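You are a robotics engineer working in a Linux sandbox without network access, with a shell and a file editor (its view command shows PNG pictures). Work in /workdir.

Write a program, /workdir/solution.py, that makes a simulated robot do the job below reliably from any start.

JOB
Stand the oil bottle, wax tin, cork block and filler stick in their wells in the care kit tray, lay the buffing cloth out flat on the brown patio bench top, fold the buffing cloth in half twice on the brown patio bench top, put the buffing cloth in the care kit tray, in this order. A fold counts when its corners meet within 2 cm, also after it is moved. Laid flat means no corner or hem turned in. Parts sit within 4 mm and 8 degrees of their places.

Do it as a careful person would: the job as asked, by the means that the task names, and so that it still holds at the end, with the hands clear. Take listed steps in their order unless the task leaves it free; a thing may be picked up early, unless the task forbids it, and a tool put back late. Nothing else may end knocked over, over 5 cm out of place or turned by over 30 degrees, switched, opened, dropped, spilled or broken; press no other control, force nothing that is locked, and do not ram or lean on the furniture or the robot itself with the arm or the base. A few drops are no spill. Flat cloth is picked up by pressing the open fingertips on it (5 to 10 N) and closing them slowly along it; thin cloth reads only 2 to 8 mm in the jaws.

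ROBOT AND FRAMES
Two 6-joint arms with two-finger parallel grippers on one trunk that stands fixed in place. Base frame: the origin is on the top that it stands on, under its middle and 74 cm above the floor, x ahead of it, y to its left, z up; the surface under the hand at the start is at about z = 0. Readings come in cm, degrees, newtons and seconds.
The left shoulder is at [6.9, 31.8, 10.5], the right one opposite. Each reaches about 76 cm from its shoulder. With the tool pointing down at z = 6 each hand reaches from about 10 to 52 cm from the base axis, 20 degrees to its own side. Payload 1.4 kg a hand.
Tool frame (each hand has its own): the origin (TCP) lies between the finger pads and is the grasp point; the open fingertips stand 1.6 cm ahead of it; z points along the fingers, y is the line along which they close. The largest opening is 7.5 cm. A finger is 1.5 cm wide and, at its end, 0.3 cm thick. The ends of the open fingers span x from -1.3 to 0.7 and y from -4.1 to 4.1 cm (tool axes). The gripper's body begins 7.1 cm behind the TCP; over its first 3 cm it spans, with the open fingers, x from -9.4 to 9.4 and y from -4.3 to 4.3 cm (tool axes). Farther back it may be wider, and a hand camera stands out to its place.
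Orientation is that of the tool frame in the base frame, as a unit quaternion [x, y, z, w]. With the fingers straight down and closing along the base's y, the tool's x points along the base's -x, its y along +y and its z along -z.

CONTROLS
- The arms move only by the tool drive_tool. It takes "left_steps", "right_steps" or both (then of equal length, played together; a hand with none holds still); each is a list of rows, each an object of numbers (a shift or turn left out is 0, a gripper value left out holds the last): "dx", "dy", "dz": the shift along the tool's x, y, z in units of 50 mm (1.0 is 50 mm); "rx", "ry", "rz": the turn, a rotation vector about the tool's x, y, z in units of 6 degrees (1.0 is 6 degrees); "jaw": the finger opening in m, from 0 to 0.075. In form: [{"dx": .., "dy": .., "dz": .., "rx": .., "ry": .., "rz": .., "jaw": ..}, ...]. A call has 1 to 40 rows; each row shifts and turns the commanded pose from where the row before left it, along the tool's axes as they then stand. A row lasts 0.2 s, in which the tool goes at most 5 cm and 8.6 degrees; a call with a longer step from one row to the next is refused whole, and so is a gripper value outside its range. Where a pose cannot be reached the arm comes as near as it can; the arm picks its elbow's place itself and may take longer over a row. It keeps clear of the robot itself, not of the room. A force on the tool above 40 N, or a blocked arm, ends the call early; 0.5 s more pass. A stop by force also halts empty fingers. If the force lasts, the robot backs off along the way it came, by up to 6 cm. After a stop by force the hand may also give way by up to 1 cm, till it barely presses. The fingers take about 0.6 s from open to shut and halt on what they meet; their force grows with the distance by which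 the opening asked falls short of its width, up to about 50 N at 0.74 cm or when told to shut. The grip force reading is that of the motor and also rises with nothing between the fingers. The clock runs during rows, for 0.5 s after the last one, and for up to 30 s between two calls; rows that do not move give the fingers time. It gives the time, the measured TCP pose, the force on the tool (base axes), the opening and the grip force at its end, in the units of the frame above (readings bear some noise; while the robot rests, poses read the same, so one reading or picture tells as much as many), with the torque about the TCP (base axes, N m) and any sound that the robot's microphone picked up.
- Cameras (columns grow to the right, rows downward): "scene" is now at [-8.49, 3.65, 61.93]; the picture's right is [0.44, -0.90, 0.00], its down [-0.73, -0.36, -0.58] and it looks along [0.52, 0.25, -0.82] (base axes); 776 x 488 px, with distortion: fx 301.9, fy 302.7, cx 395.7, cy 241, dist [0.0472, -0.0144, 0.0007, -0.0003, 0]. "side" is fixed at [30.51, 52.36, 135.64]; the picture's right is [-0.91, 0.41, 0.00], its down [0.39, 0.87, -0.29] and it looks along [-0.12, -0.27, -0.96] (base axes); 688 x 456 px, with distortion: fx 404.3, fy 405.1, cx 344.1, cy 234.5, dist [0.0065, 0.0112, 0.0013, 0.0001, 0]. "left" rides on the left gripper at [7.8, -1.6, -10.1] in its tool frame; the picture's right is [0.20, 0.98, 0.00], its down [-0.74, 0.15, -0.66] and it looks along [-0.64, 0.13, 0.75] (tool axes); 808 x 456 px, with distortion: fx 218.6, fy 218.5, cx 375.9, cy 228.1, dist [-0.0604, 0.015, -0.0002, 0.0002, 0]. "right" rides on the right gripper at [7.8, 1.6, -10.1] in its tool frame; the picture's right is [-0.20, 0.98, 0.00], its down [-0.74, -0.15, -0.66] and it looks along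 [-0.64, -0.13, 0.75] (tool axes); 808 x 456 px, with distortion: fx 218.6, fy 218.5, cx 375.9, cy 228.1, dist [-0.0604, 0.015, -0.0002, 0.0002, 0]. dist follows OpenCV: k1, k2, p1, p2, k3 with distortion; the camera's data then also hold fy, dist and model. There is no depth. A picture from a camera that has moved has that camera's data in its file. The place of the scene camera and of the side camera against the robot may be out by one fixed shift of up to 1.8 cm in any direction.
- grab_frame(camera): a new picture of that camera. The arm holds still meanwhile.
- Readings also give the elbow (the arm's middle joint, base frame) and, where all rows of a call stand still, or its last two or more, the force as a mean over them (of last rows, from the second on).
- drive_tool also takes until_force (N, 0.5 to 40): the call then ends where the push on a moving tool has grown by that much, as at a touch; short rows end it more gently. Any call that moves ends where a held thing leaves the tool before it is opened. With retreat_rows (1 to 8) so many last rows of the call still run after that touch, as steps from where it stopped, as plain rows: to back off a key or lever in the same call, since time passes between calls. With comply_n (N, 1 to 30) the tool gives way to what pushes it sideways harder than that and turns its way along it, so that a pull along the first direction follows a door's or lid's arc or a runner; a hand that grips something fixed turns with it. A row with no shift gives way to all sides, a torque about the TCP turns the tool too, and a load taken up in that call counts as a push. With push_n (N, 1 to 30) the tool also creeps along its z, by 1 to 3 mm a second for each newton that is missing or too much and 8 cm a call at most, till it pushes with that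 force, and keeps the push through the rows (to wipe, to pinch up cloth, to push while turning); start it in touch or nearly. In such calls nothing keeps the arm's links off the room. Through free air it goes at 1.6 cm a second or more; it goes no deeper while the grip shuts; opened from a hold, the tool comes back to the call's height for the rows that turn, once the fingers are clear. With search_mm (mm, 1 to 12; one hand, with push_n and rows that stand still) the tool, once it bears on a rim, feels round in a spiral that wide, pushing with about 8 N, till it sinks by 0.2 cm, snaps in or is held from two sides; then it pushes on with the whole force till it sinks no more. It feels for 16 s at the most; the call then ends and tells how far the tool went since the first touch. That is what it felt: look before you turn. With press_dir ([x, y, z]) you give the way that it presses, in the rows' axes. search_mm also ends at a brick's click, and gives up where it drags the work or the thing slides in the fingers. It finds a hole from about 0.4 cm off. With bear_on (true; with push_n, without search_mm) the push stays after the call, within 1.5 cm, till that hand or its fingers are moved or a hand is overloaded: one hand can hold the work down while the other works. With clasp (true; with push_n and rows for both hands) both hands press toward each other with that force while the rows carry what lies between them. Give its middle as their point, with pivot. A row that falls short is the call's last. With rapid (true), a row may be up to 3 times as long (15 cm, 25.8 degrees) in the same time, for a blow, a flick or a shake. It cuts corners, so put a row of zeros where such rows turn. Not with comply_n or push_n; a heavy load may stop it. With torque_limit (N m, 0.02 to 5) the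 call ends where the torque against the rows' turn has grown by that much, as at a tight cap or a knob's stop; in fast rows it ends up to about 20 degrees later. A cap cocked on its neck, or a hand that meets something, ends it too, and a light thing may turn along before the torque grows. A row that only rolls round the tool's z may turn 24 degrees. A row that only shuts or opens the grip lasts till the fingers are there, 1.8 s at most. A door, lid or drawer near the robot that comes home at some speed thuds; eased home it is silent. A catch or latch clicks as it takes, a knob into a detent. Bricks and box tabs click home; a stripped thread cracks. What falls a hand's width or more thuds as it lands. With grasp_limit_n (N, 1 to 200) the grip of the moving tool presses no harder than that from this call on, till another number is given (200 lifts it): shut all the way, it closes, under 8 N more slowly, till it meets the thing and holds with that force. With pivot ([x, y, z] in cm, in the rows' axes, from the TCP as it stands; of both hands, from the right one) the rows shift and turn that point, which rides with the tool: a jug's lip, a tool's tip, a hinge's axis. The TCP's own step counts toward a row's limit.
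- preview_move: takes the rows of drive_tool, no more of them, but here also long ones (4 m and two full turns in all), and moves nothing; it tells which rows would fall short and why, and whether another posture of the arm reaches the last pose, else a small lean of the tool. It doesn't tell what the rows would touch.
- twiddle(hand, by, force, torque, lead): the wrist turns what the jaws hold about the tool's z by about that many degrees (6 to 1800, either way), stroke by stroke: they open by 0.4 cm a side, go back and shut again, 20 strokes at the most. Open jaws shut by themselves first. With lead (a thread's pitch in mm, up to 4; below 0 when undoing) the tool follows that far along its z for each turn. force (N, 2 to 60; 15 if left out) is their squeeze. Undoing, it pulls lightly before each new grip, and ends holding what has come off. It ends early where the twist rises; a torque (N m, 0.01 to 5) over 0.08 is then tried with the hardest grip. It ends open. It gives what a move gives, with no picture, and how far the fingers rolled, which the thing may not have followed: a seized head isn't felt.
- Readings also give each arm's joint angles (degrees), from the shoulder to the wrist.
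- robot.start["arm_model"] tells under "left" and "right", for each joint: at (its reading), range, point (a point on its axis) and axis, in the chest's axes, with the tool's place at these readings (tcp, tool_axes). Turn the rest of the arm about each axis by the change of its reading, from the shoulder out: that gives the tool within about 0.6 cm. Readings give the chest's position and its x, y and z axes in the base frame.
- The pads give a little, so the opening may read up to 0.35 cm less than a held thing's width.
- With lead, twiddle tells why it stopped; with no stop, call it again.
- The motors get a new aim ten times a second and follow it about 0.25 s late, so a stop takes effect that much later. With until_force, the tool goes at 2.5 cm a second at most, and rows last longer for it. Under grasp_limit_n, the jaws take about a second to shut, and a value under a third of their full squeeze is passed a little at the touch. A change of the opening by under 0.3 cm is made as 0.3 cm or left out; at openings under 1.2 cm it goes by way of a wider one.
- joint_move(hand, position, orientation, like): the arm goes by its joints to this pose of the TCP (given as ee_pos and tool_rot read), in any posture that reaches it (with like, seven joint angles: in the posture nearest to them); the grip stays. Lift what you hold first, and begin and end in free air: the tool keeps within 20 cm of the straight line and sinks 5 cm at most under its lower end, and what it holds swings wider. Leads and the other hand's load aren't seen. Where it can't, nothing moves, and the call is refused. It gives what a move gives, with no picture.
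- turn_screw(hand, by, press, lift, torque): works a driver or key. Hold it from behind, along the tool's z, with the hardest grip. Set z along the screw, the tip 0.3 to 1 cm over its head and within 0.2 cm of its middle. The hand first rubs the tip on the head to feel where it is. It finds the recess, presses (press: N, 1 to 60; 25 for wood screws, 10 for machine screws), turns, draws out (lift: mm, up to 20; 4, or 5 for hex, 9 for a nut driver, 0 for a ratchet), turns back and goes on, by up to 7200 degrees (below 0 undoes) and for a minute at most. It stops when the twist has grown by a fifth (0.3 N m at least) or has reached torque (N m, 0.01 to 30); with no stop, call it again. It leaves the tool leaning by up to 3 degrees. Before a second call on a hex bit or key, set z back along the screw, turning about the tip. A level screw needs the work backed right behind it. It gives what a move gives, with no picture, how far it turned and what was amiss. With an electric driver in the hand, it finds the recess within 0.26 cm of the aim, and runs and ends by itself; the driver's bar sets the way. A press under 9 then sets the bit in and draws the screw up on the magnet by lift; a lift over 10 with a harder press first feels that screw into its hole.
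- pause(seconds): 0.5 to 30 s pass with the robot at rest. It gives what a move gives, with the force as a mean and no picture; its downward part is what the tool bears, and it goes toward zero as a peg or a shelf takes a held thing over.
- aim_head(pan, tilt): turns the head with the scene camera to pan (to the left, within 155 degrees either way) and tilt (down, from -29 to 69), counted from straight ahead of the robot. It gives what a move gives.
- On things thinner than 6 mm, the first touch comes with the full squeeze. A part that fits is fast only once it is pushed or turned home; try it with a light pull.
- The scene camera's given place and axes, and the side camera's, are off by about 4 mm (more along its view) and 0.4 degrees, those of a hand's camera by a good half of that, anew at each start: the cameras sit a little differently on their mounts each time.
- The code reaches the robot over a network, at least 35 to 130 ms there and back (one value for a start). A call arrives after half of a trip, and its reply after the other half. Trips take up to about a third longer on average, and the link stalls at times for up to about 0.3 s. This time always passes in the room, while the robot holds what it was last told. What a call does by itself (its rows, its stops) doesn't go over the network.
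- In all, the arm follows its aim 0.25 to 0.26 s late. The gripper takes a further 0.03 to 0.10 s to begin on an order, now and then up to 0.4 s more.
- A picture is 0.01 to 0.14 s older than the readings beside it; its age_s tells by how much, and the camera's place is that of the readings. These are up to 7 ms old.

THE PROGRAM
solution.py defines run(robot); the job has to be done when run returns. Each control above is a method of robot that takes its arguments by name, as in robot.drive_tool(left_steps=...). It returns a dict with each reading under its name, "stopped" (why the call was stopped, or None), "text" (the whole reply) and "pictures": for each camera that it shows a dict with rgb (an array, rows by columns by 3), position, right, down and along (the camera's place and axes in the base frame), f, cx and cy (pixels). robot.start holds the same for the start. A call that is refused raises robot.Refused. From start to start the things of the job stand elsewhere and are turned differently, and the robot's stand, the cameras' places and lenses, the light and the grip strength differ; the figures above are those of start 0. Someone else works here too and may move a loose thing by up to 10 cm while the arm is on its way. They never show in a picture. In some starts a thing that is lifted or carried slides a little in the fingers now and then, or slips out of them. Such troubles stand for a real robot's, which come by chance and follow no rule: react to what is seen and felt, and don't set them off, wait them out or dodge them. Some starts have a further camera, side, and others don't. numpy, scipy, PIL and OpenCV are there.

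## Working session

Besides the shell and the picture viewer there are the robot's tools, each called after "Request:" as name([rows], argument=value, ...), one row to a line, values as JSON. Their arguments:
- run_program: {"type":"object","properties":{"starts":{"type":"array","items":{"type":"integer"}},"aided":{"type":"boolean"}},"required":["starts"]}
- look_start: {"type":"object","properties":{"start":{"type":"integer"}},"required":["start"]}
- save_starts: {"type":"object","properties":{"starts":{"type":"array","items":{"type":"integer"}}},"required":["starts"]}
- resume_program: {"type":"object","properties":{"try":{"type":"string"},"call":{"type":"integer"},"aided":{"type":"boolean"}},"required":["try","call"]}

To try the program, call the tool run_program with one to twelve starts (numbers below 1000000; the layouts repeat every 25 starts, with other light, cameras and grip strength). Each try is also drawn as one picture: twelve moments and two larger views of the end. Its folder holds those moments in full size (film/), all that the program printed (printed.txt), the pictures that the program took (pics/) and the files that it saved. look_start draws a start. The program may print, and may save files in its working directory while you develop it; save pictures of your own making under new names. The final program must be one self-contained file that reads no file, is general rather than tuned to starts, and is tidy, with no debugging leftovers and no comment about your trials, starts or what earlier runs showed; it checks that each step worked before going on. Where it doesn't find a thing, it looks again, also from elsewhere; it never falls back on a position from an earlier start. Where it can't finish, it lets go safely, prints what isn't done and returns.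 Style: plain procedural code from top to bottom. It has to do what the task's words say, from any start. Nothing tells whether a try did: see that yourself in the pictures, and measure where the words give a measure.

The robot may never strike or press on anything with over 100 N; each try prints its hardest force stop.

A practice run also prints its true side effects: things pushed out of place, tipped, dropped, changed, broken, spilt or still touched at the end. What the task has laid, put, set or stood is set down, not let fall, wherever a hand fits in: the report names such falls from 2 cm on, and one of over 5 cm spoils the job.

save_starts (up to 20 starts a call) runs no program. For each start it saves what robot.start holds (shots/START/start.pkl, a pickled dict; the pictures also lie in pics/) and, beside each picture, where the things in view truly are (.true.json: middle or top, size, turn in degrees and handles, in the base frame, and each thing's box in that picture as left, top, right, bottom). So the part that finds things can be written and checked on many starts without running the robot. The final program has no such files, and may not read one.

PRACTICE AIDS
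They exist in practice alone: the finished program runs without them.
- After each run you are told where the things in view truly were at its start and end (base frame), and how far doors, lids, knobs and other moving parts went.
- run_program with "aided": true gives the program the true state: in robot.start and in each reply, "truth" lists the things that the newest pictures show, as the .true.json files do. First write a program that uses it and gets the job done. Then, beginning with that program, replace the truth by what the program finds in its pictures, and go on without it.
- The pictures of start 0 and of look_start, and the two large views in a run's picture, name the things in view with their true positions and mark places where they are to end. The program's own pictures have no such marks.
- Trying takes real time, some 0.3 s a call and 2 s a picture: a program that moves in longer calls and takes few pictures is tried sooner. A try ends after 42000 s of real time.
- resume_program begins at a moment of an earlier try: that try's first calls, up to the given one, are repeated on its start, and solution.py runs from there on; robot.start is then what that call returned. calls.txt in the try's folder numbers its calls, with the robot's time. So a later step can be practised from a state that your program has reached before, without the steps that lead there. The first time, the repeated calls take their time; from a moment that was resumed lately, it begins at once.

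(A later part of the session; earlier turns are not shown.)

```bash
cd /workdir/dev; cat src/00_head.py src/10_geometry.py src/20_hand.py
```

```text
"""Stock the care kit tray: stand four parts in their wells, then flatten, fold and stow the cloth.

Lengths are in cm and angles in degrees, in the robot's base frame unless said otherwise.
"""
import itertools
import math
import re
from types import SimpleNamespace

import cv2
import numpy as np
from scipy import ndimage
from scipy.optimize import least_squares
from scipy.spatial.transform import Rotation

HANDS = ("left", "right")
UP = np.array([0.0, 0.0, 1.0])
DOWN = np.diag([-1.0, 1.0, -1.0])

# The arms: pan, shoulder, elbow, wrist pitch, wrist side and roll.
ARM_BASE = {"left": np.array([6.0, 30.0, 10.5]), "right": np.array([6.0, -30.0, 10.5])}
SHOULDER_OUT, UPPER_ARM, WRIST_LINK = 2.0, 26.4, 7.4
FOREARM = np.array([24.5, 0.0, 6.0])
TOOL_OFFSET = np.array([4.4, 0.0, 16.63])
FINGERTIP = np.array([0.1, 0.0, 1.6])
JOINT_LOW = np.array([-148.0, -88.0, -68.0, -178.0, -88.0, -118.0])
JOINT_HIGH = np.array([148.0, 118.0, 57.0, -2.0, 88.0, 118.0])
STRETCHED = -46.0
# The room that the arms keep between their generously drawn outlines: in general, and while they work hand in hand.
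BERTH, CLOSE_BERTH = 1.2, -5.0
FRICTION_LAG = np.array([0.37, 1.12, 0.86, 0.78, 0.7, 0.74])
STIFFNESS = np.array([80.0, 80.0, 80.0, 10.0, 10.0, 10.0])
# How far out an arm may be: its joints' zeros, its base's place, and its camera's place and aim.
ERROR_SPREAD = np.array([1.5, 1.5, 2.0, 2.5, 2.5, 4.0] + [2.0] * 3 + [0.15] * 3 + [0.3] * 3)
# Tool poses from which a hand's camera sees the tray: offset from the tray, pitch, side tilt and roll.
CALIBRATION_VIEWS = {
    "left": (((0, 4, 20), 22, 0, 0), ((12, -4, 19), 27, 0, 0), ((8, 8, 19), 22, 0, -40),
             ((-2, -12, 20), 25, 0, 50), ((-6, 0, 18), 15, 20, 0)),
    "right": (((0, -14, 22), 35, 0, 0), ((-10, -14, 20), 22, 0, 0), ((-12, -8, 22), 30, 0, -40),
              ((6, -20, 20), 27, 0, 50), ((6, -24, 24), 35, 30, 40)),
}

# The tray, in its own frame: the origin is under its middle, x points to the rack with the wells.
TRAY_HALF, TRAY_HEIGHT, TRAY_FLOOR, RACK_TOP = (16.5, 12.8), 3.6, 0.6, 2.3
BAY_CENTRE, BAY_HALF = np.array([-3.93, 0.0]), (11.94, 12.17)
RACK_CENTRE, RACK_HALF = np.array([12.2, 0.0]), (3.67, 12.17)
TRAY_WALLS = (((-16.19, 0), (0.31, 12.8)), ((8.27, 0), (0.26, 12.8)), ((16.19, 0), (0.31, 12.8)),
              ((0, -12.49), (16.5, 0.31)), ((0, 12.49), (16.5, 0.31)))

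# Colours against the bench's, as logarithms (brightness when lit from above, red over green, green over blue),
# and how loosely they hold: steel mirrors what is round it.
AMBER, BROWN, BLACK = (-0.1, 0.2, 0.3, 1), (-0.1, 0.02, 0.13, 1), (-0.35, -0.25, -0.25, 1)
STEEL, YELLOW, CORK = (0.15, -0.22, -0.12, 2.2), (0.31, -0.07, 0.7, 1), (0.25, -0.03, 0.11, 1)
GREY, GREEN, ORANGE = (0.5, -0.19, -0.17, 1), (0.1, -0.3, -0.16, 1), (0.24, 0.02, 0.16, 1)
SHADE = np.array([-0.75, 0.07, 0.06])
# The parts in the order of the job. A size is a radius or two half sides; grip is how far above the foot
# the fingers end; sure is the score from which a sighting counts.
# A profile runs from the foot to the top's middle: share of the size, height, colour from there on.
PARTS = (
    SimpleNamespace(name="oil bottle", size=(1.95,), height=10.4, grip=4.0, sure=0.95, well=(2.08,), seat=np.array([12.28, -8.85]),
                    profile=((1, 0, BROWN), (1, 7.25, AMBER), (0.59, 8.55, BLACK), (0.59, 10.4, BLACK), (0, 10.4, None))),
    SimpleNamespace(name="wax tin", size=(2.7,), height=3.8, grip=2.05, sure=1.0, well=(2.83,), seat=np.array([12.28, -2.23]),
                    profile=((1, 0, STEEL), (1, 3.8, None), (0.91, 3.8, YELLOW), (0, 3.8, None))),
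    SimpleNamespace(name="cork block", size=(2.8, 1.8), height=3.8, grip=2.05, sure=1.25, well=(2.95, 1.95), seat=np.array([12.28, 5.02]),
                    profile=((1, 0, CORK), (1, 3.8, CORK), (0, 3.8, None))),
    SimpleNamespace(name="filler stick", size=(0.9,), height=6.8, grip=4.3, sure=1.05, well=(1.03,), seat=np.array([12.28, 9.84]),
                    profile=((1, 0, GREY), (1, 2.0, GREEN), (1, 4.35, ORANGE), (1, 6.8, ORANGE), (0, 6.8, None))),
)
GRIP_FORCE, GRIP_SLACK, RELEASE_SLACK = 40.0, 2.4, 1.0
CLOTH_SIDE, FOLDED_SIDE, PINCH_OPENING, RIDGE_OPENING, ARCH_OPENING, SIDE_OPENING = 35.0, 17.5, 4.0, 4.4, 6.4, 4.5
# How much may seem to be missing at a corner that isn't turned in.
CORNER_GAP = 1.3
# Where the halved cloth lies for the second fold, and how hard the fingers bear down to move more than its top layer.
STRIP_PLACE, LAYERS_FORCE, SCOOP_FORCE = np.array([40.6, -19.0]), 12.0, 6.0
# How hanging cloth is brought down, in shares of the way and of the height: onto the bench, or over its edge.
SWOOP = (0, 0.11, 0.4, 0.69, 0.89, 0.99, 1), (1, 0.91, 0.74, 0.54, 0.3, 0.1, 0)
DRAG = (0, 0, 0.14, 0.55, 0.84, 1), (1, 0.33, 0.32, 0.26, 0.08, 0)
# --------------------------------------------------------------------------- geometry


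def rot(vector):
    """Rotation matrix of a rotation vector in degrees."""
    return cv2.Rodrigues(np.radians(np.asarray(vector, float)))[0]


def rotvec(matrix):
    """Rotation vector, in degrees, of a rotation matrix."""
    return np.degrees(cv2.Rodrigues(np.ascontiguousarray(matrix, float))[0].ravel())


def rot_x(angle):
    c, s = math.cos(math.radians(angle)), math.sin(math.radians(angle))
    return np.array([[1, 0, 0], [0, c, -s], [0, s, c]])


def rot_y(angle):
    c, s = math.cos(math.radians(angle)), math.sin(math.radians(angle))
    return np.array([[c, 0, s], [0, 1, 0], [-s, 0, c]])


def rot_z(angle):
    c, s = math.cos(math.radians(angle)), math.sin(math.radians(angle))
    return np.array([[c, -s, 0], [s, c, 0], [0, 0, 1]])


def attitude(yaw, pitch=0.0):
    """Tool axes with level jaws, the fingers tipped from straight down towards the heading yaw."""
    return rot_z(yaw) @ rot_y(-pitch) @ DOWN


def norm(vector):
    return float(np.linalg.norm(vector))


def unit(vector):
    return np.asarray(vector, float) / max(norm(vector), 1e-9)


def heading(vector):
    return math.degrees(math.atan2(vector[1], vector[0]))


def direction(angle):
    return np.array([math.cos(math.radians(angle)), math.sin(math.radians(angle))])


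def wrap(angle, period=360.0):
    return (angle + period / 2) % period - period / 2


def at_height(point, z):
    return np.array([point[0], point[1], z], float)


def compose(a, b):
    """Poses are pairs of position and axes; this is pose b, given in frame a, in a's parent frame."""
    return a[0] + a[1] @ b[0], a[1] @ b[1]


def invert(pose):
    return -pose[1].T @ pose[0], pose[1].T


def nudge(pose, change):
    """The pose shifted by change[:3] and turned by change[3:], both in the parent's axes."""
    return pose[0] + change[:3], rot(change[3:6]) @ pose[1]


def blend(a, b, share):
    return a[0] + (b[0] - a[0]) * share, a[1] @ rot(rotvec(a[1].T @ b[1]) * share)


def place_points(pose, points):
    return np.asarray(points) @ pose[1].T + pose[0]


def grid_points(xs, ys, cell, z=0.0):
    """A level grid of points; x grows with the rows and y with the columns."""
    x, y = np.mgrid[xs[0]:xs[1] + cell / 2:cell, ys[0]:ys[1] + cell / 2:cell]
    return np.stack([x, y, np.full(x.shape, float(z))], -1)


# --------------------------------------------------------------------------- arm model


def tip_pose(point, axes):
    """The tool's pose with the fingertips at a point."""
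    return np.asarray(point, float) - axes @ FINGERTIP, axes


def tip_of(pose):
    return pose[0] + pose[1] @ FINGERTIP


def chain(hand, q):
    """Elbow, wrist and tool pose for the joint angles (all zero: upper arm upright, tool down)."""
    axes = rot_z(q[0])
    point = ARM_BASE[hand] + axes[:, 0] * SHOULDER_OUT
    axes = axes @ rot_y(q[1])
    elbow = point + axes[:, 2] * UPPER_ARM
    axes = axes @ rot_y(q[2])
    wrist = elbow + axes @ FOREARM
    axes = axes @ rot_y(q[3])
    point = wrist - axes[:, 2] * WRIST_LINK
    axes = axes @ rot_x(q[4]) @ rot_z(q[5]) @ DOWN
    return elbow, wrist, (point + axes @ TOOL_OFFSET, axes)


def forward(hand, q):
    return chain(hand, q)[2]


def inverse(hand, pose):
    """Joint angles for a tool pose, or None beyond the arm's length."""
    point = pose[0] - pose[1] @ TOOL_OFFSET - ARM_BASE[hand]
    pan = heading(point)
    m = rot_z(-pan) @ pose[1] @ DOWN
    pitch = math.atan2(m[0, 2], m[2, 2])
    out = math.hypot(point[0], point[1]) - SHOULDER_OUT + WRIST_LINK * math.sin(pitch)
    up = point[2] + WRIST_LINK * math.cos(pitch)
    fore = math.hypot(FOREARM[0], FOREARM[2])
    cosine = (out ** 2 + up ** 2 - UPPER_ARM ** 2 - fore ** 2) / (2 * UPPER_ARM * fore)
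    if abs(cosine) > 1:
        return None
    bend = math.acos(cosine)
    shoulder = math.atan2(out, up) - math.atan2(fore * math.sin(bend), UPPER_ARM + fore * cosine)
    elbow = bend - math.atan2(FOREARM[0], FOREARM[2])
    side, roll = -math.asin(max(-1.0, min(1.0, m[1, 2]))), math.atan2(m[1, 0], m[1, 1])
    return np.r_[pan, np.degrees([shoulder, elbow, pitch - shoulder - elbow, side, roll])]


def true_pose(job, hand, q, errors=None):
    """Where the tool really is at these joint readings, by the calibration."""
    errors = job.errors[hand] if errors is None else errors
    position, axes = forward(hand, q + errors[:6])
    return position + errors[6:9], axes


def camera_pose(job, hand, q, errors=None):
    errors = job.errors[hand] if errors is None else errors
    return compose(true_pose(job, hand, q, errors), nudge(job.mount[hand], errors[9:15]))


def joint_low(height):
    """The joints' lower limits for a tool at this height; high up, the arm mustn't be quite stretched."""
    return JOINT_LOW + (0, 0, np.clip((height - 14) / 2.5, 0, 12), 0, 0, 0)


def joints_for(job, hand, pose, margin=2.5):
    """The joint readings at which the tool really has this pose, or None if it can't get there."""
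    q = inverse(hand, (pose[0] - job.errors[hand][6:9], pose[1]))
    if q is None:
        return None
    q = q - job.errors[hand][:6]
    return q if np.all(q > joint_low(pose[0][2]) + margin) and np.all(q < JOINT_HIGH - margin) else None


# --------------------------------------------------------------------------- cameras


def given_pose(picture):
    u, _, v = np.linalg.svd(np.array([picture["right"], picture["down"], picture["along"]]).T)
    return np.array(picture["position"], float), u @ v


def make_view(picture):
    """A picture with its lens and its camera's pose."""
    return SimpleNamespace(
        rgb=np.ascontiguousarray(picture["rgb"]), pose=given_pose(picture), given=given_pose(picture),
        focal=np.array([picture["f"], picture.get("fy", picture["f"])]),
        centre=np.array([picture["cx"], picture["cy"]]),
        dist=np.array(picture.get("dist", np.zeros(5)), float), hidden=np.zeros(picture["rgb"].shape[:2], bool))


def project(view, points, pose=None):
    """Pixel positions of points; those behind the camera land far outside the picture."""
    position, axes = pose or view.pose
    local = (np.asarray(points, float) - position) @ axes
    depth = np.maximum(local[..., 2], 1e-3)
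    x, y = local[..., 0] / depth, local[..., 1] / depth
    k1, k2, p1, p2, k3 = view.dist
    r2 = np.minimum(x * x + y * y, 4 if k2 < 0 else 9)
    gain = 1 + r2 * (k1 + r2 * (k2 + r2 * k3))
    u = x * gain + 2 * p1 * x * y + p2 * (r2 + 2 * x * x)
    v = y * gain + 2 * p2 * x * y + p1 * (r2 + 2 * y * y)
    return np.stack([u, v], -1) * view.focal + view.centre


def rays(view, pixels):
    pixels = np.asarray(pixels, float)
    matrix = np.array([[view.focal[0], 0, view.centre[0]], [0, view.focal[1], view.centre[1]], [0, 0, 1]])
    flat = cv2.undistortPointsIter(pixels.reshape(-1, 1, 2), matrix, view.dist, None, None, (3, 30, 1e-5))
    return np.concatenate([flat.reshape(pixels.shape), np.ones(pixels.shape[:-1] + (1,))], -1) @ view.pose[1].T


def on_plane(view, pixels, z):
    """The points at height z that the pixels show."""
    ray = rays(view, pixels)
    return view.pose[0] + ray * ((z - view.pose[0][2]) / np.minimum(ray[..., 2], -1e-3))[..., None]


def sample(image, pixels, outside=0.0):
    """Interpolated values of a float image at an array of pixel positions."""
    pixels = np.asarray(pixels, np.float32)
    count = pixels.size // 2
    flat = np.zeros((count // 1024 + 1, 1024, 2), np.float32)
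    flat.reshape(-1, 2)[:count] = np.clip(pixels.reshape(-1, 2), -1e4, 1e4)
    values = cv2.remap(image, flat, None, cv2.INTER_LINEAR, borderValue=(outside,) * 3)
    return values.reshape(-1, *image.shape[2:])[:count].reshape(pixels.shape[:-1] + image.shape[2:])


def visible(view, pixels):
    """Which pixels lie in the picture and aren't behind the robot's own hand."""
    return sample(view.hidden.astype(np.float32), pixels, 1.0) < 0.01


def smooth(view, sigma):
    return cv2.GaussianBlur(view.rgb.astype(np.float32), (0, 0), sigma)


def find_edges(view, image, points, tangents, normals, signs, reach):
    """Search across each model edge for the step in the image that it should make.

    The image rises along the normal where the sign is 1 and falls where it is -1; with several
    channels, the strongest step of any kind counts. Gives the indices of the edges that were found,
    their pixels and the unit normals in the picture.
    """
    pixels = project(view, points)
    along = project(view, points + 0.02 * tangents) - pixels
    across = np.c_[-along[:, 1], along[:, 0]] / (np.linalg.norm(along, axis=1)[:, None] + 1e-12)
    across *= np.sign(((project(view, points + 0.02 * normals) - pixels) * across).sum(1))[:, None]
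    usable = np.flatnonzero((signs != 0) & visible(view, pixels + 3 * across) & visible(view, pixels - 3 * across))
    offsets = np.arange(-reach - 0.5, reach + 0.51, 0.25)
    profile = sample(image, pixels[usable, None] + offsets[:, None] * across[usable, None])
    slope = profile[:, 4:] - profile[:, :-4]
    slope = np.linalg.norm(slope, axis=2) if slope.ndim == 3 else slope * signs[usable, None]
    offsets = offsets[2:-2]
    best = np.argmax(slope * np.exp(-0.5 * (offsets / reach) ** 2), axis=1)
    inner, row = np.clip(best, 1, len(offsets) - 2), np.arange(len(usable))
    before, peak, after = slope[row, inner - 1], slope[row, inner], slope[row, inner + 1]
    shift = offsets[inner] + 0.25 * np.clip((before - after) / (2 * (before - 2 * peak + after) - 1e-6), -1, 1)
    good = (best == inner) & (peak > 2)
    found = usable[good]
    return found, pixels[found] + shift[good, None] * across[found], across[found]
# --------------------------------------------------------------------------- the hand's shape


def box_corners(xs, ys, zs):
    return np.array([(x, y, z) for x in xs for y in ys for z in zs], float)


def finger_corners(side, opening):
    """The corners of a finger in the tool's frame: four at its tip, then four at its root."""
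    inner = side * opening / 2
    return np.r_[box_corners((-1.2, 0.6), (inner, inner + side * 0.35), (1.6,)),
                 box_corners((-6.2, 1.8), (inner, inner + side * 2.1), (-6.6,))]


def hide_hand(view, mount, opening):
    """Mark the pixels that show the camera's own gripper."""
    body = box_corners((-9.4, 1.2), (-6.0, 6.0), (-7.1, -9.0))
    mask = np.zeros(view.hidden.shape, np.uint8)
    for corners in (finger_corners(1, opening), finger_corners(-1, opening), body):
        cv2.fillConvexPoly(mask, cv2.convexHull(project(view, corners, mount).astype(np.int32)), 1)
    view.hidden = cv2.dilate(mask, np.ones((17, 17))) > 0
    view.hidden[int(project(view, body, mount)[:, 1].min()) + 40:] = True


def hand_points(job, hand, opening):
    """Points all over the fingers, what they hold, the gripper's body and its camera, in the tool's frame."""
    points = [job.load[hand], box_corners(np.linspace(-9.4, 1.2, 7), np.linspace(-4.8, 4.8, 7), (-7.1, -10.0, -13.0)),
              box_corners((-8.0, -4.4, -0.8), (-3.5, 0.0, 3.5), (-16.0, -19.0)),
              job.mount[hand][0] + box_corners(*[(-1.7, 0.0, 1.7)] * 3)]
    for side in (-1, 1):
        tip, root = finger_corners(side, opening).reshape(2, 4, 3)
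        for share in np.linspace(0, 1, 8):
            level = tip + (root - tip) * share
            points += [level, (level[:2] + level[2:]) / 2]
    return np.concatenate(points)


def distance_to(thing, points):
    """How far points are from a thing: a cylinder or a box, with its pose at the middle of its foot."""
    local = (points - thing.pose[0]) @ thing.pose[1]
    if len(thing.size) == 1:
        beyond = np.stack([np.linalg.norm(local[..., :2], axis=-1) - thing.size[0],
                           np.abs(local[..., 2] - thing.height / 2) - thing.height / 2], -1)
    else:
        beyond = np.abs(local) - (*thing.size, thing.height)
    return np.linalg.norm(np.maximum(beyond, 0), axis=-1) + np.minimum(beyond.max(-1), 0)


def obstacles(job):
    """The camera's pole, the arms' feet, the tray's walls and the parts as far as they are known, these with a berth."""
    things = [SimpleNamespace(pose=(at_height(centre, 0), np.eye(3)), size=(radius,), height=height) for centre, radius, height in (
        ((0, 0), 2.5, 70.0), ((0, 0), 5.0, 14.0), (ARM_BASE["left"], 7.4, 17.0), (ARM_BASE["right"], 7.4, 17.0))]
    things += [SimpleNamespace(pose=compose(job.tray, (at_height(centre, 0), np.eye(3))), size=half, height=TRAY_HEIGHT)
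               for centre, half in TRAY_WALLS if job.tray]
    return things + [SimpleNamespace(pose=job.places[part.name], size=np.add(part.size, 0.4), height=part.height + 0.5)
                     for part in PARTS if part.name in job.places]


def wrist_motor(q, pose):
    """The middle of the motor that stands out from the wrist."""
    return place_points(pose, -TOOL_OFFSET) + rot_z(q[0]) @ rot_y(sum(q[1:4])) @ (5.6, 0, -0.9)


def clearance(job, hand, poses, opening):
    """The least distance between the hand and the things around, for each of these poses."""
    points = hand_points(job, hand, opening)
    may_touch = (points[:, 2] > -3) & (np.arange(len(points)) >= len(job.load[hand]))
    points = np.array([place_points(pose, points) for pose in poses])
    joints = [inverse(hand, pose) for pose in poses]
    motors = np.array([pose[0] + 30 * UP if q is None else wrist_motor(q, pose) for q, pose in zip(joints, poses)])
    return np.min([points[:, ~may_touch, 2].min(1)] + [np.minimum(distance_to(thing, points).min(1), distance_to(thing, motors) - 3.4)
                                                       for thing in obstacles(job)], axis=0)


def arm_gap(job, q):
    """The room between the two arms at these joint angles, each taken as a string of balls."""
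    radii, clouds = np.r_[[5.0] * 7, 7.0, 6.5, 5.5, [4.5] * 3, 3.7, 4.2, 4.2, 4.0, 3.7, 2.6, 2.2], []
    for hand in HANDS:
        elbow, wrist, pose = chain(hand, q[hand])
        gripper = [(-4.4, 0, -16.6), (-4.4, 0, -12.1), (-4.4, 0, -8.1), (-2, 0, -4.1), (0, 0, 0), job.mount[hand][0]]
        clouds.append(np.r_[np.linspace(ARM_BASE[hand] + SHOULDER_OUT * rot_z(q[hand][0])[:, 0], elbow, 7),
                            np.linspace(elbow, wrist, 7)[1:], [wrist_motor(q[hand], pose)], place_points(pose, gripper)])
    return (np.linalg.norm(clouds[0][:, None] - clouds[1], axis=-1) - radii[:, None] - radii).min()
```

```bash
cd /workdir/dev; cat src/40_motion.py src/50_looking.py
```

```text
# --------------------------------------------------------------------------- moving


class Trouble(Exception):
    """A step didn't go as planned; its text says how."""


def read_pose(reading, hand):
    return np.array(reading[hand + "_ee_pos"], float), Rotation.from_quat(reading[hand + "_tool_rot"]).as_matrix()


def note(job, reading):
    """Keep the readings of a reply."""
    job.reading = reading
    for hand, side in zip(HANDS, (-1, 1)):
        j = reading[hand + "_joint angles"]
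        job.q[hand] = np.array([side * j[0], j[1], j[3] - 90, j[4] - 90, -side * (j[5] - 90), -side * j[6]])


def tool(job, hand):
    return true_pose(job, hand, job.q[hand])


def width(job, hand):
    return job.reading[hand + "_width"]


def reachable(job, hand, pose):
    return joints_for(job, hand, pose) is not None


def row_between(a, b):
    shift, turn = a[1].T @ (b[0] - a[0]) / 5, rotvec(a[1].T @ b[1]) / 6
    return dict(zip(("dx", "dy", "dz", "rx", "ry", "rz"), np.r_[shift, turn].round(6).tolist()))


def steps_between(a, b, step, turn):
    return max(norm(b[0] - a[0]) / step, norm(rotvec(a[1].T @ b[1])) / turn)


def drive(job, rows, **options):
    """Play rows; gives why the call was stopped or fell short, and then the arms are commanded to where they are."""
    try:
        note(job, job.robot.drive_tool(**{hand + "_steps": steps for hand, steps in rows.items()}, **options))
    except job.robot.Refused as refusal:
        raise Trouble(refusal)
    problem = job.reading["stopped"] or next((line for line in job.reading["text"].splitlines() if "out of reach" in line), None)
    if problem:
        job.command.update({hand: read_pose(job.reading, hand) for hand in (HANDS if job.reading["stopped"] else rows)})
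    return problem


def send(job, commands, jaws=None, **options):
    """Play equally long lists of commanded poses, splitting the steps that are too long for a row.

    jaws gives a hand's opening, or a list of openings for its steps. Cloth that shifts between the fingers
    stops a call as a lost thing does; then the rest is played on.
    """
    count, openings = len(next(iter(commands.values()))), {hand: np.atleast_1d(opening) for hand, opening in (jaws or {}).items()}
    poses, hands, done, stops = {hand: commands.get(hand, [job.command[hand]] * count) for hand in HANDS}, list(commands), 0, 0
    while done < count:
        rows, steps, last = {hand: [] for hand in hands}, [], dict(job.command)
        for k in range(done, count):
            pieces = 1 + int(max(steps_between(last[hand], poses[hand][k], 4.8, 8.3) for hand in hands))
            if len(steps) + pieces > 40 and steps:
                break
            steps += [k] * pieces
            for hand in hands:
                between = [blend(last[hand], poses[hand][k], piece / pieces) for piece in range(pieces + 1)]
                rows[hand] += [row_between(a, b) for a, b in zip(between, between[1:])]
                last[hand] = poses[hand][k]
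                if hand in openings and (k < len(openings[hand]) or stops and k == done):
                    rows[hand][-pieces]["jaw"] = min(float(openings[hand][min(k, len(openings[hand]) - 1)]), 7.5) / 100
        previous, job.command, done = job.command, last, steps[-1] + 1
        try:
            problem = drive(job, rows, **options)
        except Trouble:
            job.command = previous
            raise
        if problem:
            row = re.search(r"row (\d+).*held thing left", problem)
            if not row or not job.on_cloth or stops > 8:
                raise Trouble(problem)
            hands, done, stops = HANDS, steps[min(int(row[1]), len(steps)) - 1], stops + 1


def give(hand, q, force):
    """How far the soft joints give way when the fingertips bear down with a force."""
    tips = [tip_of(forward(hand, q + 0.1 * step))[2] for step in np.r_[np.zeros((1, 6)), np.eye(6)]]
    return np.degrees(force * np.degrees((np.array(tips[1:]) - tips[0]) / 0.1) / 100 / STIFFNESS)


def keeps_apart(job, paths):
    """Whether the arms keep their berth along these paths, or at least come no nearer than they are."""
    least = min(job.berth, arm_gap(job, job.q) - 0.3)
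    return all(arm_gap(job, {**job.q, **dict(zip(paths, step))}) > least for step in zip(*paths.values()))


def follow(job, paths, jaws=None, forces=None, **options):
    """Take the joints through equally long paths, each command leading by the joint's friction.

    forces tells for each hand and step how hard the fingertips are to bear down.
    """
    if not keeps_apart(job, paths):
        raise Trouble("the arms would meet")
    commands = {}
    for hand, path in paths.items():
        previous, commanded = job.q[hand], inverse(hand, job.command[hand])
        lead = 0 if commanded is None else np.clip(commanded - previous, -FRICTION_LAG, FRICTION_LAG)
        commands[hand] = []
        for k, q in enumerate(path):
            aim = q - give(hand, q, forces[hand][k]) if forces else q
            moves = np.abs(aim - previous) > 0.04
            lead, previous = np.where(moves, np.sign(aim - previous) * FRICTION_LAG, lead), np.where(moves, aim, previous)
            commands[hand].append(forward(hand, aim + lead))
    send(job, commands, jaws, **options)


def learn_drift(job, hand, q, share=0.25):
    """After a free move to these joint angles, correct what the arm is believed to be commanded to."""
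    wanted, reached = forward(hand, q), forward(hand, job.q[hand])
    miss = np.r_[reached[0] - wanted[0], rotvec(reached[1] @ wanted[1].T)]
    job.command[hand] = nudge(job.command[hand], miss * max(share, 0.8 * (norm(miss[:3]) > 0.6)))
    return norm(miss[:3])


def eased(length):
    """Shares of a way of so many full steps, with shorter steps at both ends."""
    speeds = np.r_[0.35, 0.7, np.ones(max(0, math.ceil(length - 1.8))), 0.6, 0.3] if length > 1 else np.ones(2)
    return np.cumsum(speeds) / speeds.sum()


def must_reach(job, hand, pose):
    q = joints_for(job, hand, pose, -8)
    if q is None:
        raise Trouble(f"the {hand} hand can't reach {pose[0].round(1)}")
    return np.clip(q, JOINT_LOW, JOINT_HIGH)


def glide(job, routes, step=2.5, jaws=None):
    """Move the hands in straight lines through their routes' poses, in step with each other."""
    routes = {hand: [tool(job, hand), *route] for hand, route in routes.items()}
    legs = np.max([[steps_between(a, b, step, 6) + 1e-6 for a, b in zip(route, route[1:])] for route in routes.values()], axis=0)
    marks = np.interp(eased(legs.sum()) * legs.sum(), np.r_[0, np.cumsum(legs)], np.arange(len(legs) + 1))
    places = [(min(int(mark), len(legs) - 1), mark) for mark in marks]
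    follow(job, {hand: [must_reach(job, hand, blend(route[leg], route[leg + 1], mark - leg)) for leg, mark in places]
                 for hand, route in routes.items()}, jaws)


def joint_paths(job, routes, step=3.5):
    """Paths that turn each joint evenly from one pose of a route to the next, in step with each other."""
    stops = {hand: np.array([job.q[hand], *(must_reach(job, hand, pose) for pose in route)]) for hand, route in routes.items()}
    legs = 1e-6
    for hand, qs in stops.items():
        poses = [[forward(hand, q) for q in np.linspace(a, b, 5)] for a, b in zip(qs, qs[1:])]
        legs = np.maximum(legs, [4 * max(steps_between(a, b, step, 7) for a, b in zip(leg, leg[1:])) for leg in poses])
    marks = eased(legs.sum()) * legs.sum()
    return {hand: np.array([np.interp(marks, np.r_[0, np.cumsum(legs)], joint) for joint in qs.T]).T
            for hand, qs in stops.items()}


def raised(job, hand, pose, height):
    """The pose lifted straight up till the fingertips are at least at that height."""
    tip = tip_of(pose)
    return pose if tip[2] >= height else nearest_pose(job, hand, at_height(tip, height), pose[1], joints_for(job, hand, pose))


def spare_room(job, hand, path, opening):
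    """By how much a path clears everything beyond the berth that is wanted; that is less near its two ends."""
    poses = [true_pose(job, hand, q) for q in (job.q[hand], *path)]
    tips, room = np.array([tip_of(pose) for pose in poses]), clearance(job, hand, poses, opening)
    spare = []
    for values, wanted in ((room, 2.5), (tips[:, 2], 6.0)):
        allowed = [values[end] - 0.3 + 0.4 * np.linalg.norm(tips[:, :2] - tips[end, :2], axis=1) for end in (0, -1)]
        spare.append((values - np.minimum(wanted, np.min(allowed, axis=0))).min())
    return min(spare)


def travel(job, goals, jaws=None):
    """Take the hands to their goals through free air, going as high as it takes to clear everything."""
    options = []
    for height in (0, 8, 10.5, 13, 16, 20, 25, 30):
        paths = joint_paths(job, {hand: [raised(job, hand, pose, height * share) for pose, share in (
            (tool(job, hand), 0.5), (tool(job, hand), 1), (goal, 1), (goal, 0.5), (goal, 0))] for hand, goal in goals.items()})
        options.append((min(spare_room(job, hand, path, max(width(job, hand), (jaws or {}).get(hand, 0)))
                            for hand, path in paths.items()), paths))
        if options[-1][0] >= 0:
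            break
    spare, paths = max(options, key=lambda option: option[0])
    if spare < -1.2:
        raise Trouble("there is no free way for the hand")
    if len(goals) == 2 and not keeps_apart(job, paths):
        for hand in HANDS if keeps_apart(job, {"left": paths["left"]}) else HANDS[::-1]:
            travel(job, {hand: goals[hand]}, jaws and {hand: jaws[hand]})
        return
    follow(job, paths, jaws)
    if max(learn_drift(job, hand, path[-1]) for hand, path in paths.items()) > 3.5:
        raise Trouble("a hand didn't get to its place")


def carry(job, routes, axes=None, step=2.5):
    """Move the fingertips in straight lines through points, the tools keeping as near as they can to these axes."""
    poses = {hand: [] for hand in routes}
    for hand, route in routes.items():
        start, q = tool(job, hand), job.q[hand]
        points = np.array([tip_of(start), *route], float)
        for along in np.arange(1, 3 * len(route) + 1) / 3:
            tip = np.array([np.interp(along, np.arange(len(points)), values) for values in points.T])
            wanted = blend(start, (start[0], axes[hand]), min(1.0, along / min(2, len(route))))[1] if axes else start[1]
            poses[hand].append(nearest_pose(job, hand, tip, wanted, q))
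            q = must_reach(job, hand, poses[hand][-1])
    follow(job, joint_paths(job, poses, step))


def come_to(job, goals, step=1.5):
    """Go straight to poses nearby, let the arms settle and learn how far they fall short."""
    glide(job, {hand: [pose] for hand, pose in goals.items()}, step)
    note(job, job.robot.pause(seconds=0.5))
    for hand, pose in goals.items():
        learn_drift(job, hand, must_reach(job, hand, pose), 0.5)


def set_jaws(job, openings, **options):
    """Open or shut the fingers of still hands through these lists of openings."""
    send(job, {hand: [job.command[hand]] * len(steps) for hand, steps in openings.items()}, openings, **options)


def bearing(hand, point):
    return heading(point[:2] - ARM_BASE[hand][:2])


def within_reach(job, hand, pose, margin=4.0):
    """The pose, with the tool tipped outward by as little as it takes for the arm to get there."""
    axis = -rot_z(bearing(hand, pose[0]))[:, 1]
    for tip in np.arange(0, 100, 1.5):
        tipped = pose[0], rot(axis * tip) @ pose[1]
        if joints_for(job, hand, tipped, margin) is not None:
            return tipped
    raise Trouble(f"the {hand} hand can't reach {pose[0].round(1)}")


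def nearest_pose(job, hand, tip, axes, q=None):
    """The pose with the fingertips at a point whose axes come as near to these as the arm allows without going straight."""
    exact = joints_for(job, hand, tip_pose(tip, axes), 7)
    if exact is not None and exact[2] > STRETCHED:
        return tip_pose(tip, axes)
    low, high = joint_low(tip[2] + 1.6) + 7, JOINT_HIGH - 7
    q = np.array([bearing(hand, tip), 20, -10, -60, 0, 0]) if q is None else np.clip(q, low + 0.1, high - 0.1)

    def misfit(q):
        pose = true_pose(job, hand, q)
        out = (pose[0] - pose[1] @ TOOL_OFFSET - ARM_BASE[hand])[:2] @ direction(q[0])
        return np.r_[(tip_of(pose) - tip) * 60, rotvec(pose[1] @ axes.T), 30 * max(0, 5 - out), 2 * max(0, STRETCHED - q[2])]

    pose = true_pose(job, hand, least_squares(misfit, q, bounds=(low, high), max_nfev=40, ftol=1e-4).x)
    if norm(tip_of(pose) - tip) > 0.5:
        raise Trouble(f"the {hand} hand can't reach {np.round(tip, 1)}")
    return pose


def easy_pose(job, hand, point, roll=0.0, pitch=0.0):
    """The tool at a point, tipped outward by that pitch or as much more as it takes to get there."""
    point = np.asarray(point, float)
    return within_reach(job, hand, (point, rot_z(bearing(hand, point)) @ rot_y(-pitch) @ rot_z(roll) @ DOWN))


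def rest_pose(job, hand, angle=None):
    """Raised and turned outward, clear of the work and of the scene camera's view of it."""
    angle = (55 if hand == "left" else -70) if angle is None else angle
    return easy_pose(job, hand, at_height(ARM_BASE[hand][:2] + 30 * direction(angle), 24), pitch=30)


def park(job, hands=HANDS):
    away = {hand: rest_pose(job, hand) for hand in hands if norm(rest_pose(job, hand)[0] - tool(job, hand)[0]) > 3}
    if away:
        travel(job, away)
# --------------------------------------------------------------------------- looking and calibrating


def look(job, camera):
    """A new picture, with its camera's pose corrected by the calibration."""
    view = make_view(job.robot.grab_frame(camera=camera)["pictures"][camera])
    if camera in HANDS:
        q = inverse(camera, compose(view.given, invert(job.mount[camera])))
        view.q = job.q[camera] = job.q[camera] if q is None else q
        view.pose = camera_pose(job, camera, view.q)
        hide_hand(view, job.mount[camera], width(job, camera))
    else:
        view.pose = view.given[0] + job.scene_error[:3], view.given[1] @ rot(job.scene_error[3:])
    return view


def look_towards(job, point):
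    """A picture of the scene camera with the head turned to a point."""
    offset = at_height(point, 0) - job.head
    aim = np.array([heading(offset), min(65.0, math.degrees(math.atan2(-offset[2], norm(offset[:2]))))])
    if norm(aim - job.reading["head pan, tilt"]) > 4:
        note(job, job.robot.aim_head(pan=float(aim[0]), tilt=float(aim[1])))
    return look(job, "scene")


def calibrate_scene(job, view):
    """Correct the scene camera's pose by a view of it that has been fitted to the tray."""
    job.scene_error = np.r_[view.pose[0] - view.given[0], rotvec(view.given[1].T @ view.pose[1])]


def calibrate_arm(job, hand, match=None):
    """Fit the arm's errors to all its camera's sightings of the tray, this match being the newest."""
    if match:
        keep = slice(None, None, 1 + len(match.points) // 70)
        lens = SimpleNamespace(focal=match.view.focal, centre=match.view.centre, dist=match.view.dist)
        job.sightings[hand].append((lens, match.view.q, place_points(job.tray, match.points[keep]),
                                    match.pixels[keep], match.across[keep]))
    home = np.array([0.0, 26.0, -16.0, -10.0, 0.0, 0.0])

    def misfit(errors):
        drift = true_pose(job, hand, home, errors)[0] - forward(hand, home)[0]
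        return np.concatenate([errors / ERROR_SPREAD, drift / job.drift_spread] + [
            ((project(lens, points, camera_pose(job, hand, q, errors)) - pixels) * across).sum(1) / 1.2
            for lens, q, points, pixels, across in job.sightings[hand]])

    job.errors[hand] = least_squares(misfit, job.errors[hand], loss="soft_l1", f_scale=2, max_nfev=12).x
    return true_pose(job, hand, home)[0] - forward(hand, home)[0]


def sight_tray(job, hand):
    """Take a picture with a hand's camera and, if it shows the tray well, learn from it."""
    view = look(job, hand)
    expected = view.pose
    if not job.sightings[hand]:
        aim_at_rack(view, job.tray, 45, range(-9, 10, 3))
    match = fit_to_tray(view, job.tray)
    if match and len(match.points) > 150:
        calibrate_arm(job, hand, match)
    else:
        view.pose, match = expected, None
    return view, match


def calibrate(job):
    """Find the tray, and learn from views of it how far the arms' and cameras' readings are out."""
    for point in ((38, 8), (35, -25), (30, 40), (38, 8)):
        view = look_towards(job, point)
        job.tray = spot_tray(view)
        if job.tray:
            break
    else:
        raise Trouble("the tray isn't in sight")
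    for hand in HANDS:
        for offset, pitch, side, roll in CALIBRATION_VIEWS[hand]:
            point = job.tray[0] + offset
            pose = point, rot_z(bearing(hand, point)) @ rot_y(-pitch) @ rot_x(side) @ rot_z(roll) @ DOWN
            if reachable(job, hand, pose):
                travel(job, {hand: pose})
                note(job, job.robot.pause(seconds=0.5))
                sight_tray(job, hand)
        park(job, [hand])
        if len(job.sightings[hand]) < 3:
            raise Trouble(f"the {hand} hand's camera doesn't find the tray")
        if hand == "left":
            shift = at_height(calibrate_arm(job, hand), 0)
            job.tray, job.drift_spread = (job.tray[0] - shift, job.tray[1]), 0.25
            job.sightings[hand] = [(lens, q, points - shift, *rest) for lens, q, points, *rest in job.sightings[hand]]
            job.errors[hand][6:9] -= shift
            view.pose = view.pose[0] - shift, view.pose[1]
            fit_to_tray(view, job.tray, (0.4, 0.5), (4, 3, 2))
            calibrate_scene(job, view)


def begin(robot):
    """The job's state, as the start gives it."""
    start = robot.start
    job = SimpleNamespace(
        robot=robot, q={}, command={hand: read_pose(start, hand) for hand in HANDS}, tray=None, places={}, failed_spots=[],
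        head=np.array(start["pictures"]["scene"]["position"], float), scene_error=np.zeros(6), drift_spread=3.0,
        errors={hand: np.zeros(15) for hand in HANDS}, sightings={hand: [] for hand in HANDS},
        aim=dict.fromkeys(HANDS, np.zeros(3)), on_cloth=False, berth=BERTH,
        load=dict.fromkeys(HANDS, np.zeros((0, 3))),
        mount={hand: compose(invert(read_pose(start, hand)), given_pose(start["pictures"][hand])) for hand in HANDS})
    note(job, start)
    return job


def rise_clear(job):
    """Take both hands straight up, then to their rests."""
    routes = {}
    for hand in HANDS:
        position, axes = tool(job, hand)
        routes[hand] = [within_reach(job, hand, (position + rise * UP, axes)) for rise in (2, 5, 8, 12)]
    glide(job, routes)
    follow(job, joint_paths(job, {hand: [rest_pose(job, hand)] for hand in HANDS}))
```

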